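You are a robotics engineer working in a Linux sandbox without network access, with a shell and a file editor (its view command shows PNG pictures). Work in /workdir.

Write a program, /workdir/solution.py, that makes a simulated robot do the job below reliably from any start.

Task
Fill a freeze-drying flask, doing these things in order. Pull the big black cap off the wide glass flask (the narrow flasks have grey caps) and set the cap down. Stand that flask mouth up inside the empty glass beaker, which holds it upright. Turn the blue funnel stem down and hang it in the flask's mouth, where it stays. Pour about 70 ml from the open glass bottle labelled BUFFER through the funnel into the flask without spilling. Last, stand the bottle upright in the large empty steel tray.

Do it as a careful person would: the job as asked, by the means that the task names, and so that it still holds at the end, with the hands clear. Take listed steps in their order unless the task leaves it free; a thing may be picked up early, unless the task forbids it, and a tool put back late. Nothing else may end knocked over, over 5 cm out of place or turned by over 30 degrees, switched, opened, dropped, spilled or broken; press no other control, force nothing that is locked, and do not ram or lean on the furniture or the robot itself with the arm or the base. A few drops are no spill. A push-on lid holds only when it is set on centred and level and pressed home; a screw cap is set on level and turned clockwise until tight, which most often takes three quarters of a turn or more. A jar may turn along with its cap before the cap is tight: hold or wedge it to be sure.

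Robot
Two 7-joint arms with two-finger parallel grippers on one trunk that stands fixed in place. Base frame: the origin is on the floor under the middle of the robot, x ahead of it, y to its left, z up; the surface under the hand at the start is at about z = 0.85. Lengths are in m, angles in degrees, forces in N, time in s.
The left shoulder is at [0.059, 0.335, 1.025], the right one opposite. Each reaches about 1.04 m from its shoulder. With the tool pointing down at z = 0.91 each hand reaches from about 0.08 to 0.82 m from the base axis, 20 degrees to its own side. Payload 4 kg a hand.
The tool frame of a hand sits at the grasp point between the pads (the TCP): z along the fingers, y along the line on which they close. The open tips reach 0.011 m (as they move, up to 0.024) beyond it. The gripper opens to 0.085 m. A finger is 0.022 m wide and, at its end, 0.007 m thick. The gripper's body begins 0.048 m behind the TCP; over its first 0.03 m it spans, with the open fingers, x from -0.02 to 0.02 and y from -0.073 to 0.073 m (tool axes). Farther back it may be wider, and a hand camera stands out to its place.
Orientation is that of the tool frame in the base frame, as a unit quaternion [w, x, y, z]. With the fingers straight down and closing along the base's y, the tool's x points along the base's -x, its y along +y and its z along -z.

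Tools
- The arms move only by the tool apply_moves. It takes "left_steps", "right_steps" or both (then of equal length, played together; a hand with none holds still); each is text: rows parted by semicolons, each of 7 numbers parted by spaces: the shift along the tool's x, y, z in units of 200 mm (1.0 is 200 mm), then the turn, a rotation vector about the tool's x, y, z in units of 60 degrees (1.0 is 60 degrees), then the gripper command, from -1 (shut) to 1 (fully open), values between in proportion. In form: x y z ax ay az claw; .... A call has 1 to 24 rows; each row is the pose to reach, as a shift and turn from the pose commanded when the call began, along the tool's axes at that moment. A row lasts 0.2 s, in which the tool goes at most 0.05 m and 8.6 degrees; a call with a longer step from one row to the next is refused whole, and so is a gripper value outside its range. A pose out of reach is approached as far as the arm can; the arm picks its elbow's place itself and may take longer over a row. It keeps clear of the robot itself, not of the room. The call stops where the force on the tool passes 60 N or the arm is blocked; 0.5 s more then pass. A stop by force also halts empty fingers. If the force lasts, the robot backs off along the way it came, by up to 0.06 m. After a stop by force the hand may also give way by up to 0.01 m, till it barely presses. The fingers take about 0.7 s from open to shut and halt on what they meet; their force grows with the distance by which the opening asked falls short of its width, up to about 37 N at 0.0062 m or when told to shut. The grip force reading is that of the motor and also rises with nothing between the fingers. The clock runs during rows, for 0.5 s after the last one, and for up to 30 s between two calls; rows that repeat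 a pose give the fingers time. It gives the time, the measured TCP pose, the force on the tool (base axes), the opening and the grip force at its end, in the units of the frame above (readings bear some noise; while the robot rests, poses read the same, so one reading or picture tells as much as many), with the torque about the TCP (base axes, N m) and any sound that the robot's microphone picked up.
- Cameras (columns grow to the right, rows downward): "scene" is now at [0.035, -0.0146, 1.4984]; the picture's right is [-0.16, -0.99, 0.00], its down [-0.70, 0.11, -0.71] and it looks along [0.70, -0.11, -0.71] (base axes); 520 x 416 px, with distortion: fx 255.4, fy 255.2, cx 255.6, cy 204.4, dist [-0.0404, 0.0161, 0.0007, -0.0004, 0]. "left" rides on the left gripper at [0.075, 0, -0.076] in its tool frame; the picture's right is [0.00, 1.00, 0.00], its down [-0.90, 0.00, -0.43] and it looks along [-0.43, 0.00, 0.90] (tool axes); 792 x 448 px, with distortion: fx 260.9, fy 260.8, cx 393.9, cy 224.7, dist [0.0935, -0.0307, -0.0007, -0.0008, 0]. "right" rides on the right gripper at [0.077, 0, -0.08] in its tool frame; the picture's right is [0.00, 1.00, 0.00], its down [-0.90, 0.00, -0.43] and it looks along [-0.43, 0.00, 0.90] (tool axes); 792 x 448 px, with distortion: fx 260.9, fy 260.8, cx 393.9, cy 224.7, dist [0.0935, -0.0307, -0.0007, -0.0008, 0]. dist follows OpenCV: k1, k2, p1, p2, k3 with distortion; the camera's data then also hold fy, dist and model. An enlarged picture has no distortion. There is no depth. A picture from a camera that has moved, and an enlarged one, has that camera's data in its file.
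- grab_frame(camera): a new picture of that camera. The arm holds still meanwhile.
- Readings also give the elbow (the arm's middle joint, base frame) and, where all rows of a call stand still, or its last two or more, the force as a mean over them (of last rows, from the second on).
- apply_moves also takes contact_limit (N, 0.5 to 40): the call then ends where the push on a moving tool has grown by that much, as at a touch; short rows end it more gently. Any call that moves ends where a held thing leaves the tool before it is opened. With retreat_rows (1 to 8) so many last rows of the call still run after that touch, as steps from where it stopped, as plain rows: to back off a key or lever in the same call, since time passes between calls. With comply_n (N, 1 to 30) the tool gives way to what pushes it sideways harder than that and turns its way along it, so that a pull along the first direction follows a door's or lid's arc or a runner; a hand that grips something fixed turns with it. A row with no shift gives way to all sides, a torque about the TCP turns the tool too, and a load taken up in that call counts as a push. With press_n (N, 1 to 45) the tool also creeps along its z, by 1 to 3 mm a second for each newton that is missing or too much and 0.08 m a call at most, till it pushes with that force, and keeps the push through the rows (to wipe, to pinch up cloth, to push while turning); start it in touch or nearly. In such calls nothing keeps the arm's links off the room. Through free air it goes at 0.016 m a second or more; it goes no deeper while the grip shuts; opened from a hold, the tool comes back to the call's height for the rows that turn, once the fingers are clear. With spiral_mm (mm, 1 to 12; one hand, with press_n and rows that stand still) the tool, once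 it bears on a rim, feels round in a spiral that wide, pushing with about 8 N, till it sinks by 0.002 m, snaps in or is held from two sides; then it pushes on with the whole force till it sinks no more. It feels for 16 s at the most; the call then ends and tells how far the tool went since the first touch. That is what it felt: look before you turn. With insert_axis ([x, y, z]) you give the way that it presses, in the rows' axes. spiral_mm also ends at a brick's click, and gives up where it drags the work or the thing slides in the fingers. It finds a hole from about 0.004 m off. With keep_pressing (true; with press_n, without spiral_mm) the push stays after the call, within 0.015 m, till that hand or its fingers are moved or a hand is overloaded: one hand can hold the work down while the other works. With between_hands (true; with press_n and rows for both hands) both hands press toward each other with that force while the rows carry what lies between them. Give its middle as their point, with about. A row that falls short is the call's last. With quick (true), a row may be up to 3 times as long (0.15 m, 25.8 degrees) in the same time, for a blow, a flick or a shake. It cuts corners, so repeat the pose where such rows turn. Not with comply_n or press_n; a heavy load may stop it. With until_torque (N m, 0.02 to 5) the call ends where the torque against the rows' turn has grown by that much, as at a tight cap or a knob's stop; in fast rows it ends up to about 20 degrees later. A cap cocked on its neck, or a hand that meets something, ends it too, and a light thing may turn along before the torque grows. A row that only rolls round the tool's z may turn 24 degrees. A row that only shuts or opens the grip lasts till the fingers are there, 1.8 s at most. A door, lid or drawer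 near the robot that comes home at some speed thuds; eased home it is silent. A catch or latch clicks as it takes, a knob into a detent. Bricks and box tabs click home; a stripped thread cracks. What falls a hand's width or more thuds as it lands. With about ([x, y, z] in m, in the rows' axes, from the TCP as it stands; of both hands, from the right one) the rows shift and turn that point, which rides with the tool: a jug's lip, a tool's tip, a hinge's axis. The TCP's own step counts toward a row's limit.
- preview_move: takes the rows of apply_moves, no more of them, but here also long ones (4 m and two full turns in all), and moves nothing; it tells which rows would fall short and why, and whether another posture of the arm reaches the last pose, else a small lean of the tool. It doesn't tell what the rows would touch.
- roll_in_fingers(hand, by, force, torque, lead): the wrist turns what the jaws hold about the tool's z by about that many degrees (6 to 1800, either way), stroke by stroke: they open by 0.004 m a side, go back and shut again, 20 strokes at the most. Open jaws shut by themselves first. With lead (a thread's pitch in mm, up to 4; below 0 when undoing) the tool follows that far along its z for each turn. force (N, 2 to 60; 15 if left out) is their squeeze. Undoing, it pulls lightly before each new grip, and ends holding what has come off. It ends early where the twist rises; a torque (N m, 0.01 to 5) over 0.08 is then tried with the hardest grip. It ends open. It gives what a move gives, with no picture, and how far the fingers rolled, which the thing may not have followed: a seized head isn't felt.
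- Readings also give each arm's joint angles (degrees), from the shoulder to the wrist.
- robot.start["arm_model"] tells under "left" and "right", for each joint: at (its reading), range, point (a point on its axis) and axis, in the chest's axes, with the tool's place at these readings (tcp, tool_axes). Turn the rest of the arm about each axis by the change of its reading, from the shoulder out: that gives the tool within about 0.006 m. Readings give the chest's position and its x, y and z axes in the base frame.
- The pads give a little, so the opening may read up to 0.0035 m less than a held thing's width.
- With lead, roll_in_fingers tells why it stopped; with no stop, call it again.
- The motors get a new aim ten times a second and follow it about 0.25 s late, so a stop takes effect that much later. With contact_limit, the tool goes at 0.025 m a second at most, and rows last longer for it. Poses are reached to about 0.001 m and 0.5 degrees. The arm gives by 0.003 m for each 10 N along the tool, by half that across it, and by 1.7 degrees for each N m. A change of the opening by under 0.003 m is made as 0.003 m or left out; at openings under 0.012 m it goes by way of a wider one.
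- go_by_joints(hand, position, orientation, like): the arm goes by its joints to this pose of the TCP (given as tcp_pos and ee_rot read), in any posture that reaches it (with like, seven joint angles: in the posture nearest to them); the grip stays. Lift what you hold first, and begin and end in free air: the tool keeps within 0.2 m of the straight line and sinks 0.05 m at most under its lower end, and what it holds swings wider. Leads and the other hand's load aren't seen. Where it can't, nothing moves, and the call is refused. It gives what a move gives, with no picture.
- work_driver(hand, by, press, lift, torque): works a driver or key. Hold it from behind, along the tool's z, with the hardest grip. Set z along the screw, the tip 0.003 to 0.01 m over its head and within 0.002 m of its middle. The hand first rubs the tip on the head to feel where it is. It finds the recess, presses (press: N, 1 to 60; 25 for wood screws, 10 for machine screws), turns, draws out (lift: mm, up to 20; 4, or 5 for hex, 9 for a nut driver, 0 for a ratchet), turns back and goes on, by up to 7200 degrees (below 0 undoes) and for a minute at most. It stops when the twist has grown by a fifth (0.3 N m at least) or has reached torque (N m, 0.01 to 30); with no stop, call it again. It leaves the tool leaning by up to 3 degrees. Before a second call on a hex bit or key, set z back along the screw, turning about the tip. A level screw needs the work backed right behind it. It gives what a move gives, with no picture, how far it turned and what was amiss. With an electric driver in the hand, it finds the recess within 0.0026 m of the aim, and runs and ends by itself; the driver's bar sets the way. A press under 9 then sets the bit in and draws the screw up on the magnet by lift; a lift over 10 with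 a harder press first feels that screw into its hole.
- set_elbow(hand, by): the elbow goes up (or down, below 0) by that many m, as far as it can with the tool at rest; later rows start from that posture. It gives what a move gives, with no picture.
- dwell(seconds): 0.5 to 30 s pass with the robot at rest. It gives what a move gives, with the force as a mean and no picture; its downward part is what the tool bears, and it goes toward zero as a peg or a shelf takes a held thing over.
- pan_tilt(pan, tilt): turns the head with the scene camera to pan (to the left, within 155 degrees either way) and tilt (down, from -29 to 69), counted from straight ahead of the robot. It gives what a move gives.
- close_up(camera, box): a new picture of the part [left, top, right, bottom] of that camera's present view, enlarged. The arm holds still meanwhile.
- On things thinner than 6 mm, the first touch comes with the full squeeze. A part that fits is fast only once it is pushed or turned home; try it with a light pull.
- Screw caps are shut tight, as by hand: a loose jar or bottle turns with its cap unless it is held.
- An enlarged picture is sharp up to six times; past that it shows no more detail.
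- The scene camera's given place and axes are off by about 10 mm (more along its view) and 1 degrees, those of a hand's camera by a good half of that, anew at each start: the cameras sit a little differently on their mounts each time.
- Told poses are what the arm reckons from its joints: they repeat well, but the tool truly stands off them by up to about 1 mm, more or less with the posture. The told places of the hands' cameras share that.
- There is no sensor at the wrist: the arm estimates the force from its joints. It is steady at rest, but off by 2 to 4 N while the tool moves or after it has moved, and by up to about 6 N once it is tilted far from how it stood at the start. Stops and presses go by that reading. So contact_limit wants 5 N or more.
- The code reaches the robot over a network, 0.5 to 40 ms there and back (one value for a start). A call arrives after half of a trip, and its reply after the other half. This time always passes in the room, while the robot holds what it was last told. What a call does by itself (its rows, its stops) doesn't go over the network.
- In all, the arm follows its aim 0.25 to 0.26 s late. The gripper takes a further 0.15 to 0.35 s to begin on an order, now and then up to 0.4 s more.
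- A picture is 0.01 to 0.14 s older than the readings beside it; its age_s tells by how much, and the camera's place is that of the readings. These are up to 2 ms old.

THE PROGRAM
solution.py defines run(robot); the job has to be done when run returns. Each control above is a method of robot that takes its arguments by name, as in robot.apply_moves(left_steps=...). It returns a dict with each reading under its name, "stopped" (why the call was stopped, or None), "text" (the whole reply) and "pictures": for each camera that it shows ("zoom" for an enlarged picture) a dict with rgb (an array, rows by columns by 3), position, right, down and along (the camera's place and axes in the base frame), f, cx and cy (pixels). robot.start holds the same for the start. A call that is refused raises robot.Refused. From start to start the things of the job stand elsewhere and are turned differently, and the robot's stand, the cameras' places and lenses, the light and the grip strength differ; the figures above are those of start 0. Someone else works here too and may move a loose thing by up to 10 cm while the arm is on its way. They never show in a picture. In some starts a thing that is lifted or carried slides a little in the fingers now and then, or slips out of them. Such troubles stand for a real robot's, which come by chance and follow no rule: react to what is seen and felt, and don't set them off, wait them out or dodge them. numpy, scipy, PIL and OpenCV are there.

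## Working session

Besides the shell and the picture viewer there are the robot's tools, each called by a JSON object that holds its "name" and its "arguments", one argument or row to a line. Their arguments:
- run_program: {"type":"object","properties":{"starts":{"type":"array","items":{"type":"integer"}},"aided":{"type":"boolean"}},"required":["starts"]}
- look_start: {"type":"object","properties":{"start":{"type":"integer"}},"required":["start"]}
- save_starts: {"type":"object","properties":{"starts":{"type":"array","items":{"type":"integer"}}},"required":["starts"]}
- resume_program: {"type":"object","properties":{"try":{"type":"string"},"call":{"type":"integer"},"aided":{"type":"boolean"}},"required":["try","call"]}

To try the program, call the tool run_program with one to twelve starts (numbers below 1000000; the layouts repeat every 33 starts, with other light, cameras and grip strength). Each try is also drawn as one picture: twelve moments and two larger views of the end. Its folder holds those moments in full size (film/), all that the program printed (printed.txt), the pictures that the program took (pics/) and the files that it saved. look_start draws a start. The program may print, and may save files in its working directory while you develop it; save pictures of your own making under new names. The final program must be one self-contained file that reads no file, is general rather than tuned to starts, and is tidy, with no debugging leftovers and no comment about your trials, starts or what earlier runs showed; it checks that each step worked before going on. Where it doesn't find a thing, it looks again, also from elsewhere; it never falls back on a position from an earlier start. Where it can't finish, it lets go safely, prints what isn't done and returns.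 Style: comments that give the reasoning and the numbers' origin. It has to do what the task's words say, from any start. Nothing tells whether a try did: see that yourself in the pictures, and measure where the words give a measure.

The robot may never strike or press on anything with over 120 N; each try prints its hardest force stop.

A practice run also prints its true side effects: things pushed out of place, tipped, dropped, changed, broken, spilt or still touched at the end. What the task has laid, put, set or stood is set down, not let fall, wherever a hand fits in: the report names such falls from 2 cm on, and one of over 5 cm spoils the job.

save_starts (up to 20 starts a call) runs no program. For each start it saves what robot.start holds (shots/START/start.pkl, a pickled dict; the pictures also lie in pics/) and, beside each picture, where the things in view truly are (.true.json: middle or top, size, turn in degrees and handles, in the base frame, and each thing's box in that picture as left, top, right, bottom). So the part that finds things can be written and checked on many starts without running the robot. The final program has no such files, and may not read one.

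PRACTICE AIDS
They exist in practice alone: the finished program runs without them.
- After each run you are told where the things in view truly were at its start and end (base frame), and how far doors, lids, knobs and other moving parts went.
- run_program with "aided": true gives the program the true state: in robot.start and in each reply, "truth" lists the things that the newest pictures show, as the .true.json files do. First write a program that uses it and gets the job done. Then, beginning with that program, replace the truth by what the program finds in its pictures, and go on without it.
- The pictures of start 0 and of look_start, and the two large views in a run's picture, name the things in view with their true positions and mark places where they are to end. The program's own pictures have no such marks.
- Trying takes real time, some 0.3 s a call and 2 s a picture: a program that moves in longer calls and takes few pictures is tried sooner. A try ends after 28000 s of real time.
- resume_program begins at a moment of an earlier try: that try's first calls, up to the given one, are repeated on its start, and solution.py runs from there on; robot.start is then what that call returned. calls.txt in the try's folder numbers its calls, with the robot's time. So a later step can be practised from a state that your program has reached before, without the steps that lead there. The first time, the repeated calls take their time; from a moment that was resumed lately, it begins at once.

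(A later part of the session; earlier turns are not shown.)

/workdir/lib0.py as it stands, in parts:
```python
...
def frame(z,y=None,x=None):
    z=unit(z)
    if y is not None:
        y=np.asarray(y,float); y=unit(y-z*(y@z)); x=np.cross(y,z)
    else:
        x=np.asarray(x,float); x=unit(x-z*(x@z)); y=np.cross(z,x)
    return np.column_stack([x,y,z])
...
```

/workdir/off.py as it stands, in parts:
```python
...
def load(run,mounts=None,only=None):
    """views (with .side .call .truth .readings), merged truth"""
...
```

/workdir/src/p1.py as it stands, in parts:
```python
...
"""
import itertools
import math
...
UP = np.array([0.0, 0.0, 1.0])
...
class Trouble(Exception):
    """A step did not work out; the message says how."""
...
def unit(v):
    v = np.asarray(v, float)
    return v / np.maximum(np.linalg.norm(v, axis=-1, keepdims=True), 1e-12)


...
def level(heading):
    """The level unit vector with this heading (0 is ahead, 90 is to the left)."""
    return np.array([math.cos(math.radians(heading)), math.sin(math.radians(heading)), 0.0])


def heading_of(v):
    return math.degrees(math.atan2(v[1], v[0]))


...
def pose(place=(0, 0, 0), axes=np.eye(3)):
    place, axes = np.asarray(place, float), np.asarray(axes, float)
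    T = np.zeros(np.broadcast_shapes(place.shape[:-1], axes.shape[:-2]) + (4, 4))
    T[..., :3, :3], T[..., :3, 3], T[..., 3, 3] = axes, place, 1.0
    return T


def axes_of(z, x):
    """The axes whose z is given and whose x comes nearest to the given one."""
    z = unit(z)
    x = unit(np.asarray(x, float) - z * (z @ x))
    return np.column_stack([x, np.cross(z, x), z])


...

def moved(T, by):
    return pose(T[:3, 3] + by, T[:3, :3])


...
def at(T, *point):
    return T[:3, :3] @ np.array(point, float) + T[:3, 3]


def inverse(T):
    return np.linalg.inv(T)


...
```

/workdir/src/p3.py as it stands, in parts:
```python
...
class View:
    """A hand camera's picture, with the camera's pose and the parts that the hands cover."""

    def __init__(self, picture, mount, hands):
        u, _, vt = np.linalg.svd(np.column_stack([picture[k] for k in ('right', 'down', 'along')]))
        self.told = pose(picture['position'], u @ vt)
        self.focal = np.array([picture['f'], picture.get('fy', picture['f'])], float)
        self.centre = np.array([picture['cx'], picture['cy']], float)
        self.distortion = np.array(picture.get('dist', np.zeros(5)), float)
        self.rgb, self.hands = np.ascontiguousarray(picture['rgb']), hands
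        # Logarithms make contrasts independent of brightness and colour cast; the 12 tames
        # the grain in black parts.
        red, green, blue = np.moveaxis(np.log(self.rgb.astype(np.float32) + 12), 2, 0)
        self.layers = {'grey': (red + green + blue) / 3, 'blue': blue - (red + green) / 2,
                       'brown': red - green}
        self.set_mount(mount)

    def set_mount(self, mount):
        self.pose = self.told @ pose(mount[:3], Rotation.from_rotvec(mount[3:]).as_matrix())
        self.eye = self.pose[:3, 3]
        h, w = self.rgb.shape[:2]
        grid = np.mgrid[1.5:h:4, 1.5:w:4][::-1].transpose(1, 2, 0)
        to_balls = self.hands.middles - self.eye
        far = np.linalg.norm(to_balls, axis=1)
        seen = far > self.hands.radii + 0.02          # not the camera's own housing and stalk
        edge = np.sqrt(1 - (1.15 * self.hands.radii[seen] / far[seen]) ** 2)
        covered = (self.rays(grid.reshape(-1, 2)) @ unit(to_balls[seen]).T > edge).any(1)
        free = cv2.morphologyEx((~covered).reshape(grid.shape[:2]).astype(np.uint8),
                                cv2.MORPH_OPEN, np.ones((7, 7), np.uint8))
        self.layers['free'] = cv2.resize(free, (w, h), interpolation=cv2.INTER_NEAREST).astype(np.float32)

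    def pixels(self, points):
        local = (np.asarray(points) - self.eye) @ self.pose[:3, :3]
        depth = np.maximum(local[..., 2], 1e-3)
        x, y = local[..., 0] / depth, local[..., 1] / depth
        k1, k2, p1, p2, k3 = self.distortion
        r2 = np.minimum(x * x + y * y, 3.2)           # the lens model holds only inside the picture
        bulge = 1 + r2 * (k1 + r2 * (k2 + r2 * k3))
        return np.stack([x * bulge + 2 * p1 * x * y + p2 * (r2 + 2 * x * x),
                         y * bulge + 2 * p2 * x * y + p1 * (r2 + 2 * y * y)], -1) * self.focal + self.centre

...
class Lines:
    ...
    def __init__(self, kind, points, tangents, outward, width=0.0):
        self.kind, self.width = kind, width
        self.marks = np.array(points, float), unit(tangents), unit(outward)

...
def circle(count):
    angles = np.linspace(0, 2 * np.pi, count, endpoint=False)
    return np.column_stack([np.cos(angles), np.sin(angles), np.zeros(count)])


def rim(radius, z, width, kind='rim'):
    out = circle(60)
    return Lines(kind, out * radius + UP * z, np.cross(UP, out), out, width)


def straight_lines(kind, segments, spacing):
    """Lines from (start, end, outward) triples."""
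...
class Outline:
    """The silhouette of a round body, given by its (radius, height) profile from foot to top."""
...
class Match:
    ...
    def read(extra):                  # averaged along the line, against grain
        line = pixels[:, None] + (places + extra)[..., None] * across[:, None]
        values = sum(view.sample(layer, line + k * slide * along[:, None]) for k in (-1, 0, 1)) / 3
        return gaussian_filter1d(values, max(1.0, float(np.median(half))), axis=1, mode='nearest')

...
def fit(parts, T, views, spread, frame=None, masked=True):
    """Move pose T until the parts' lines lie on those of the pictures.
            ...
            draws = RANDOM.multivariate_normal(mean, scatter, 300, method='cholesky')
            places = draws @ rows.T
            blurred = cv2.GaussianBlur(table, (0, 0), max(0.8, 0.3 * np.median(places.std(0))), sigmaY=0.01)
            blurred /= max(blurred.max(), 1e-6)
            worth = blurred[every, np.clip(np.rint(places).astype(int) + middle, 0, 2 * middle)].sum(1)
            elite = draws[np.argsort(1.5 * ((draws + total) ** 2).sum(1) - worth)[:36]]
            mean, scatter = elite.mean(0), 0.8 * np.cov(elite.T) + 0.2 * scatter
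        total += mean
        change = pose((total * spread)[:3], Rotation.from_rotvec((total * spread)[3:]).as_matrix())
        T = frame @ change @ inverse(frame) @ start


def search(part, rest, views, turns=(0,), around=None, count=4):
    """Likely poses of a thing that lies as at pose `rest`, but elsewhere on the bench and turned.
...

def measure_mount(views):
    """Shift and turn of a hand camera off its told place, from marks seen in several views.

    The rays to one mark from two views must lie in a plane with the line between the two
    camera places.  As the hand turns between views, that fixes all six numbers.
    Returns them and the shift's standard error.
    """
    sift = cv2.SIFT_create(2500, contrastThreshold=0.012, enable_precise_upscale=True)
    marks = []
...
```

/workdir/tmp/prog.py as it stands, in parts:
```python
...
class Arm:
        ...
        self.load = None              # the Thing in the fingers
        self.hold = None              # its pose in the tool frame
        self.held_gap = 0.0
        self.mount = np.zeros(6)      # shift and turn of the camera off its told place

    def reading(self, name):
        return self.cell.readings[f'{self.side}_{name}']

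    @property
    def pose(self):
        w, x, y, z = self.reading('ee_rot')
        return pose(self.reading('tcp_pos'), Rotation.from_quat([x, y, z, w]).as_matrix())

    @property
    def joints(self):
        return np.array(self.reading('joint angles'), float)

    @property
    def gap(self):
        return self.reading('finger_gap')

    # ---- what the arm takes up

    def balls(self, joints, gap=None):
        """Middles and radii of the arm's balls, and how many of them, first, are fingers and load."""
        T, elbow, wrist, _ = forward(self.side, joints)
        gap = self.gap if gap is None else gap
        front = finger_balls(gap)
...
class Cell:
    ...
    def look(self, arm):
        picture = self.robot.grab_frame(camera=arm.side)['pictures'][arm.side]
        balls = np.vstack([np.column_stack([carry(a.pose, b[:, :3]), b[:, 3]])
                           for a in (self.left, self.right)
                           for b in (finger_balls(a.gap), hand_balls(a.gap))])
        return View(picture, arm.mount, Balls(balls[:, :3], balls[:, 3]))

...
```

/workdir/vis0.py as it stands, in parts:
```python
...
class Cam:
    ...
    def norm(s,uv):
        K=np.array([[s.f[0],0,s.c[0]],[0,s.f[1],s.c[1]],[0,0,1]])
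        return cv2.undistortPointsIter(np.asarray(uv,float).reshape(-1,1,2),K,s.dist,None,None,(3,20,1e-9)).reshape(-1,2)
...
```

```bash
cd /workdir/src && python - <<'E'
s=open('p3.py').read()
i=s.index('def measure_mount'); s=s[:i]+'''def mounting(mount):
    return pose(mount[:3], Rotation.from_rotvec(mount[3:]).as_matrix())


def pad_edges(gap):
    """The edges of the open finger pads that the hand's own camera sees, in the tool frame."""
    segments = []
    for s in (1, -1):
        face, near, far = s * gap / 2, s * (gap / 2 + 0.0012), s * (gap / 2 + 0.006)
        segments += [((0.011, near, 0.0070), (0.011, far, 0.0070), (1, 0, 1)),          # tip, upper side
                     ((0.006, face, 0.0107), (-0.006, face, 0.0107), (0, -s, 1)),       # tip, inner side
                     ((-0.011, face, 0.005), (-0.011, face, -0.022), (-1, -s, 0)),      # lower edge
                     ((0.011, near, 0.004), (0.011, near, -0.024), (0, s, 0)),          # rubber to metal
                     ((0.011, near, -0.0268), (0.011, far, -0.0268), (1, 0, 1))]        # rear end
    return straight_lines('dark', segments, 0.0015)


def measure_mount(views, gap):
    """Shift and turn of a hand camera off its told place, from views taken with open fingers.

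    The rays to one mark from two views must lie in a plane with the line between the two
    camera places.  That gives the turn well but the shift only to 2 mm, which the sight of
    the hand's own pads then narrows down.
    """
    sift = cv2.SIFT_create(2500, contrastThreshold=0.012, enable_precise_upscale=True)
    marks = []
    for view in views:
        mask = cv2.erode(view.layers['free'].astype(np.uint8), np.ones((21, 21), np.uint8))
        points, looks = sift.detectAndCompute(cv2.cvtColor(view.rgb, cv2.COLOR_RGB2GRAY), mask)
        marks.append((view.bearings([p.pt for p in points]), looks))
    index, bearings = [], []
    for i, j in itertools.combinations(range(len(views)), 2):
        for best, second in cv2.BFMatcher().knnMatch(marks[i][1], marks[j][1], k=2):
            if best.distance < 0.75 * second.distance:
                index.append((i, j))
                bearings.append((marks[i][0][best.queryIdx], marks[j][0][best.trainIdx]))
    if len(index) < 40:
        raise Trouble('too few marks in view to measure the camera')
    told, bearings = np.array([v.told for v in views])[np.array(index)], np.array(bearings)
    in_tool = inverse(views[0].tool) @ views[0].told
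    pads = None                       # where the camera sees the middle between the pads

    def misses(mount, keep=slice(None)):              # in pixels
        cameras = told[keep] @ mounting(mount)
        rays = (cameras[..., :3, :3] @ bearings[keep][..., None])[..., 0]
        normals = np.cross(unit(cameras[:, :1, :3, 3] - cameras[:, 1:, :3, 3]), rays)
        return views[0].focal[0] * (normals[:, 0] * rays[:, 1]).sum(1) / np.sqrt((normals ** 2).sum((1, 2)))

    def pulls(mount):                 # a weak one to the told place; 0.1 mm at the pads counts as 0.3 pixels
        at_pads = np.zeros(3) if pads is None else at(in_tool @ mounting(mount), *pads) / 0.0001
        return 0.3 * np.concatenate([mount / spread, at_pads])

    mount, spread = np.zeros(6), np.array([0.02] * 3 + [0.03] * 3)
    for limit, with_pads in ((20, False), (6, False), (2, False), (2, True), (1.2, True)):
        keep = abs(misses(mount)) < limit
        if with_pads:
            for view in views:
                view.set_mount(mount)
            match = fit([pad_edges(gap)], pose(), [v.on_hand() for v in views],
                        [0.003] * 3 + [0] * 3, masked=False)
            if match.scores[0] > 0.3:
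                pads = at(inverse(in_tool @ mounting(mount)), *match.pose[:3, 3])
        # The logarithm keeps wrong matches from pulling hard.
        mount = least_squares(
            lambda m: np.concatenate([np.sign(e := misses(m, keep)) * limit / 3
                                      * np.sqrt(np.log1p((3 * e / limit) ** 2)), pulls(m)]),
            mount, x_scale=spread).x
    for view in views:
        view.set_mount(mount)
    return mount
'''
s=s.replace('''    def __init__(self, picture, mount, hands):
''','''    def __init__(self, picture, tool_pose, mount, hands):
''').replace('''        self.told = pose(picture['position'], u @ vt)
''','''        self.told, self.tool = pose(picture['position'], u @ vt), tool_pose
''').replace("self.pose = self.told @ pose(mount[:3], Rotation.from_rotvec(mount[3:]).as_matrix())\n        self.eye = self.pose[:3, 3]\n","self.pose = self.told @ mounting(mount)\n")
s=s.replace('''    def pixels(self, points):
''','''    @property
    def eye(self):
        return self.pose[:3, 3]

    def on_hand(self):
        """The same view with the tool frame as its base frame."""
        view = copy.copy(self)
        view.pose = inverse(self.tool) @ self.pose
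        return view

    def pixels(self, points):
''')
s=s.replace('''        change = pose((total * spread)[:3], Rotation.from_rotvec((total * spread)[3:]).as_matrix())
        T = frame @ change @ inverse(frame) @ start''','''        T = frame @ nudge(total * spread) @ inverse(frame) @ start''')
s=s.replace('''def mounting(mount):
    return pose(mount[:3], Rotation.from_rotvec(mount[3:]).as_matrix())


''','').replace('mounting(','nudge(')
open('p3.py','w').write(s)
s=open('p1.py').read().replace('import itertools','import copy\nimport itertools').replace('''def moved(T, by):''','''def nudge(change):
    """The pose given by three shifts and a rotation vector."""
    return pose(change[:3], Rotation.from_rotvec(change[3:]).as_matrix())


def moved(T, by):'''); open('p1.py','w').write(s)
s=open('p4.py').read().replace('View(picture, arm.mount','View(picture, arm.pose, arm.mount'); open('p4.py','w').write(s)
E
cat > p35.py <<'E'
E
rm p35.py; mv p4.py p5.py; cat > p4.py <<'E'


# ---------------------------------------------------------------- the things

@dataclass
class Shape:
    """What a thing looks like and takes up.  Its z is its axis and its origin its foot."""
    parts: list                       # lines to fit; the first is the one to search for
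    balls: np.ndarray                 # x, y, z, radius
    radius: float
    height: float
    most_lean: float = 180.0          # while it is carried


def beads(*rows):
    return np.array([(0, 0, z, r) for r, z in rows])


def hoop(radius, z, ball, count):
    return np.column_stack([circle(count) * radius + UP * z, np.full(count, ball)])


# Profiles are (radius, height), read off enlarged pictures of the things.
FLASK_SIDE = [(0.017, 0.0), (0.0235, 0.004), (0.028, 0.011), (0.0295, 0.020), (0.0295, 0.097)]
CAP_SIDE = [(0.0345, 0.0), (0.0345, 0.0195), (0.018, 0.0205), (0.018, 0.054)]
CAP_SEAT = 0.108                      # height of the cap's lower edge on the flask

FLASK = Shape([rim(0.0248, 0.119, 0.002), Outline('edge', FLASK_SIDE, (True, False))],
              beads((0.0295, 0.026), (0.0295, 0.05), (0.0295, 0.075), (0.028, 0.1)), 0.0295, 0.119)
CAP = Shape([Outline('dark', CAP_SIDE)],
            np.vstack([hoop(0.023, 0.011, 0.013, 8), beads((0.019, 0.038))]), 0.0345, 0.054)
CAPPED_FLASK = Shape([Outline('dark', [(r, z + CAP_SEAT) for r, z in CAP_SIDE]), FLASK.parts[1]],
                     np.vstack([FLASK.balls, CAP.balls + [0, 0, CAP_SEAT, 0]]), 0.0345, 0.162)
BEAKER = Shape([rim(0.0347, 0.095, 0.002), Outline('edge', [(0.0355, 0.003), (0.0355, 0.09)], (False, False))],
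               beads(), 0.039, 0.095)
FUNNEL = Shape([Outline('blue', [(0.0575, 0.0), (0.0575, 0.004), (0.0085, 0.07), (0.006, 0.125)])],
               np.vstack([hoop(0.05, 0.006, 0.01, 14), [[0.068, 0, 0.002, 0.012]],
                          beads((0.032, 0.022), (0.018, 0.05), (0.01, 0.08), (0.009, 0.1), (0.008, 0.118))]),
               0.0575, 0.125)
BOTTLE = Shape([rim(0.017, 0.136, 0.003),
                Outline('edge', [(0.035, 0.005), (0.035, 0.085), (0.0185, 0.112), (0.0185, 0.134)], (False, False))],
               np.vstack([hoop(0.022, 0.012, 0.014, 8),
                          beads((0.035, 0.04), (0.035, 0.06), (0.035, 0.078), (0.0195, 0.12))]),
               0.035, 0.136, most_lean=25.0)
TRAY = Shape([straight_lines('edge', [
    *(((s * 0.1035, -0.05, 0.021), (s * 0.1035, 0.05, 0.021), (s, 0, 0)) for s in (1, -1)),
    *(((-0.09, s * 0.0635, 0.021), (0.09, s * 0.0635, 0.021), (0, s, 0)) for s in (1, -1))], 0.007)],
    beads(), 0.12, 0.022)
# The near right corner of the cardboard sheet that is taped to the bench.
SHEET = Shape([straight_lines('brown', [((0, 0.01, 0), (0, 0.25, 0), (-1, 0, 0)),
                                        ((0.01, 0, 0), (0.25, 0, 0), (0, -1, 0))], 0.008)], beads(), 0, 0.004)


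@dataclass
class Thing:
    name: str
    shape: Shape
    pose: np.ndarray = None
E
cd /workdir; cat > t_find.py <<'E'
from off import *
import time
def tpose(t,h):
    return np.array(t['centre'])
for run in sys.argv[1:]:
    V,T=load(run); t0=time.time(); M={}
    for side in('left','right'):
        vs=[v for v in V if v.side==side][:6]; M[side]=measure_mount(vs,vs[0].gap)
    V=[v for v in V if v.side=='left'][:6]+[v for v in V if v.side=='right'][:6]
    print(run,np.round(M['left']*1000,1),np.round(M['right']*1000,1),'%.1fs'%(time.time()-t0))
    lying=pose([0,0,.885],axes_of([1,0,.045],UP))@pose([0,0,-.06])
    for nm,sh,rest,turns,spread in(('lab beaker',BEAKER,pose([0,0,.85]),(0,),[.004,.004,0,0,0,0]),('lab bottle',BOTTLE,pose([0,0,.85]),(0,),[.004,.004,0.001,0,0,0]),
        ('funnel',FUNNEL,pose([0,0,.85]),(0,),[.005,.005,0,0,0,0]),('steel instrument tray',TRAY,pose([0,0,.85]),range(0,180,5),[.004,.004,0,0,0,3]),
        ('wide glass flask',CAPPED_FLASK,lying,range(0,360,10),[.005,.005,.001,0,0,5]),('sheet',SHEET,pose([0,0,.854]),range(-16,17,2),[.004,.004,0,0,0,2])):
        t0=time.time(); C=search(sh.parts[0],rest,V,turns); t1=time.time()
        ms=[fit(sh.parts,c,V,spread) for c in C]; ms.sort(key=lambda m:-m.scores.sum()); m=ms[0]
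        c=at(m.pose,0,0,sh.height/2 if nm!='wide glass flask' else .0595)
        if nm in T:
            t=T[nm]; tc=np.array(t['centre'])
            if nm=='funnel': tc=tc-.01*level(t['yaw'])
            e=np.round((c-tc)*1000,1); 
            if 'tray' in nm: e=(e,round((heading_of(m.pose[:3,0])-t['yaw']+90)%180-90,1))
            if 'flask' in nm: e=(e,round(heading_of(m.pose[:3,2]),1))
        else: e=(c+np.array([.76,.07,0])-[*T['wide glass flask']['centre'][:2],0],round(heading_of(m.pose[:3,0]),1))
        print('   ',nm[-8:],e,m.scores.round(2),m.cover.round(1),'| next',[x.scores.round(2).tolist() for x in ms[1:] if np.linalg.norm((x.pose-m.pose)[:3,3])>.02][:2],'%.1f+%.1fs'%(t1-t0,time.time()-t1))
E
python t_find.py 011_start{0,1,2,3,4,5}
```

```text
011_start0 [ -2.6   0.2 -17.6   2.   -0.   -3.4] [ 8.5 -0.2 -4.3 -0.1 11.1 20.2] 2.8s
    b beaker [-0.3 -1.   0.5] [0.44 0.63] [5.8 6.4] | next [[0.14, 0.48], [0.13, 0.44]] 1.2+0.8s
    b bottle [-0.9 -0.9 -0.4] [0.82 0.47] [2.1 3.6] | next [[0.16, 0.46], [0.13, 0.44]] 1.5+1.1s
    funnel [-0.5 -1.2  0.5] [0.54] [4.6] | next [[0.2]] 1.0+1.4s
    ent tray (array([ 0.1, -1. ,  0. ]), 0.2) [0.71] [6.5] | next [[0.54], [0.54]] 1.4+0.4s
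    ss flask (array([ 0.7, -0.7, -1.6]), -25.7) [0.48 0.43] [7.2 9.4] | next [[0.25, 0.54], [0.22, 0.48]] 1.5+1.2s
    sheet (array([ 0.5717, -0.2395,  0.856 ]), -4.6) [0.61] [8.9] | next [[0.4], [0.4]] 1.1+0.4s
011_start1 [  3.2  -1.8  -5.6  -2.  -10.4  -3.8] [ -0.4   3.    4.2  -2.8   0.2 -11.3] 3.2s
    b beaker [-1.9  1.5  0.5] [0.57 0.6 ] [6.8 7. ] | next [[0.13, 0.51], [0.15, 0.45]] 1.6+1.0s
    b bottle [-0.9 -0.1 -0.3] [0.79 0.49] [5.4 8.6] | next [[0.19, 0.5], [0.13, 0.47]] 1.0+1.0s
    funnel [-1.5  0.9  0.5] [0.55] [4.2] | next [[0.19]] 1.0+0.8s
    ent tray (array([480.6, 430.1,   0. ]), -9.2) [0.52] [5.2] | next [[0.51], [0.49]] 1.8+0.4s
    ss flask (array([-0.9,  1.4, -0.6]), -25.8) [0.49 0.46] [6.8 9. ] | next [[0.24, 0.34], [0.2, 0.33]] 1.5+1.7s
    sheet (array([ 0.573 , -0.2395,  0.856 ]), -4.1) [0.56] [8.2] | next [[0.43], [0.42]] 1.1+0.4s
011_start2 [-4.5  2.   0.7  3.3  3.7  6.9] [ 1.2  3.8 -1.7 10.2 -0.1 14. ] 2.9s
    b beaker [-2.3  0.4  0.5] [0.66 0.51] [6.3 6.4] | next [[0.12, 0.54], [0.13, 0.5]] 1.1+0.7s
    b bottle [ 0.   0.7 -0.2] [0.85 0.5 ] [2.  2.8] | next [[0.09, 0.42], [0.29, 0.18]] 0.9+0.7s
    funnel [-0.1  1.3  0.5] [0.57] [5.8] | next [[0.17]] 1.0+1.0s
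    ent tray (array([0.8, 1.2, 0. ]), -0.3) [0.78] [4.6] | next [[0.55], [0.42]] 1.3+0.4s
    ss flask (array([-1. ,  0.5,  0.6]), -25.5) [0.5  0.45] [ 8.  10.4] | next [[0.27, 0.5], [0.22, 0.53]] 1.5+1.4s
    sheet (array([ 0.5724, -0.2382,  0.856 ]), -4.4) [0.63] [8.] | next [[0.41], [0.4]] 1.1+0.4s
011_start3 [ 3.  -3.3 -0.4 -1.5  3.8 -4.3] [-1.3 -2.7 -8.1 -4.8  2.4 -1.5] 2.5s
    b beaker [ 1.3 -1.5  0.5] [0.66 0.56] [7.4 8.7] | next [[0.12, 0.57], [0.14, 0.54]] 1.2+1.0s
    b bottle [ 0.8 -0.2  0.2] [0.87 0.56] [3.2 5.5] | next [[0.16, 0.48], [0.17, 0.45]] 1.2+0.9s
    funnel [ 0.7 -0.3  0.5] [0.58] [6.6] | next [[0.19]] 1.1+1.3s
    ent tray (array([1.4, 0.6, 0. ]), 0.4) [0.76] [4.7] | next [[0.53], [0.53]] 1.4+0.3s
    ss flask (array([0.6, 0.3, 0.9]), -25.2) [0.51 0.46] [7.1 9.1] | next [[0.3, 0.5], [0.21, 0.35]] 1.4+1.6s
    sheet (array([ 0.5737, -0.2392,  0.856 ]), -4.4) [0.65] [8.8] | next [[0.48], [0.43]] 1.1+0.4s
011_start4 [  0.2  -1.4  -8.2 -12.2   0.1   7.7] [ 3.1 -2.  -6.7 -4.9  2.9 -2.5] 2.4s
    b beaker [0.9 0.8 0.5] [0.74 0.55] [4.8 5.8] | next [[0.15, 0.55], [0.13, 0.53]] 0.9+0.7s
    b bottle [-1.3 -0.  -0.1] [0.85 0.52] [5.1 8.4] | next [[0.19, 0.47], [0.16, 0.47]] 0.8+0.8s
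    funnel [-0.6  1.4  0.5] [0.58] [5.7] | next [[0.18]] 0.8+0.8s
    ent tray (array([541.3, 499.2,   0. ]), -67.5) [0.53] [5.3] | next [[0.51], [0.51]] 1.1+0.4s
    ss flask (array([0.1, 1.8, 0.5]), -27.4) [0.52 0.44] [6.8 8.7] | next [[0.27, 0.53], [0.27, 0.45]] 1.4+1.2s
    sheet (array([ 0.5719, -0.2398,  0.856 ]), -4.4) [0.63] [9.4] | next [[0.43], [0.41]] 0.9+0.4s
011_start5 [  2.7  -0.4   5.7  -3.9   3.4 -11.1] [ 5.8  2.1 -6.4  0.9 -7.9 -3.9] 2.3s
    b beaker [ 0.2 -0.1  0.5] [0.61 0.58] [6.5 6.5] | next [[0.1, 0.57], [0.14, 0.49]] 1.0+0.7s
    b bottle [ 0.9  0.3 -1.1] [0.71 0.48] [2.  3.8] | next [[0.14, 0.49], [0.14, 0.46]] 1.0+0.8s
    funnel [-1.   0.8  0.5] [0.55] [7.3] | next [[0.18]] 1.0+0.9s
    ent tray (array([591.5, 514.9,   0. ]), -24.9) [0.53] [5.3] | next [[0.53], [0.49]] 1.2+0.3s
    ss flask (array([-1.4,  0.5,  0.6]), -25.2) [0.47 0.45] [6.9 8.9] | next [[0.31, 0.48], [0.2, 0.5]] 1.4+1.3s
    sheet (array([ 0.5722, -0.238 ,  0.856 ]), -4.3) [0.61] [8.6] | next [[0.43], [0.38]] 1.0+0.5s
```

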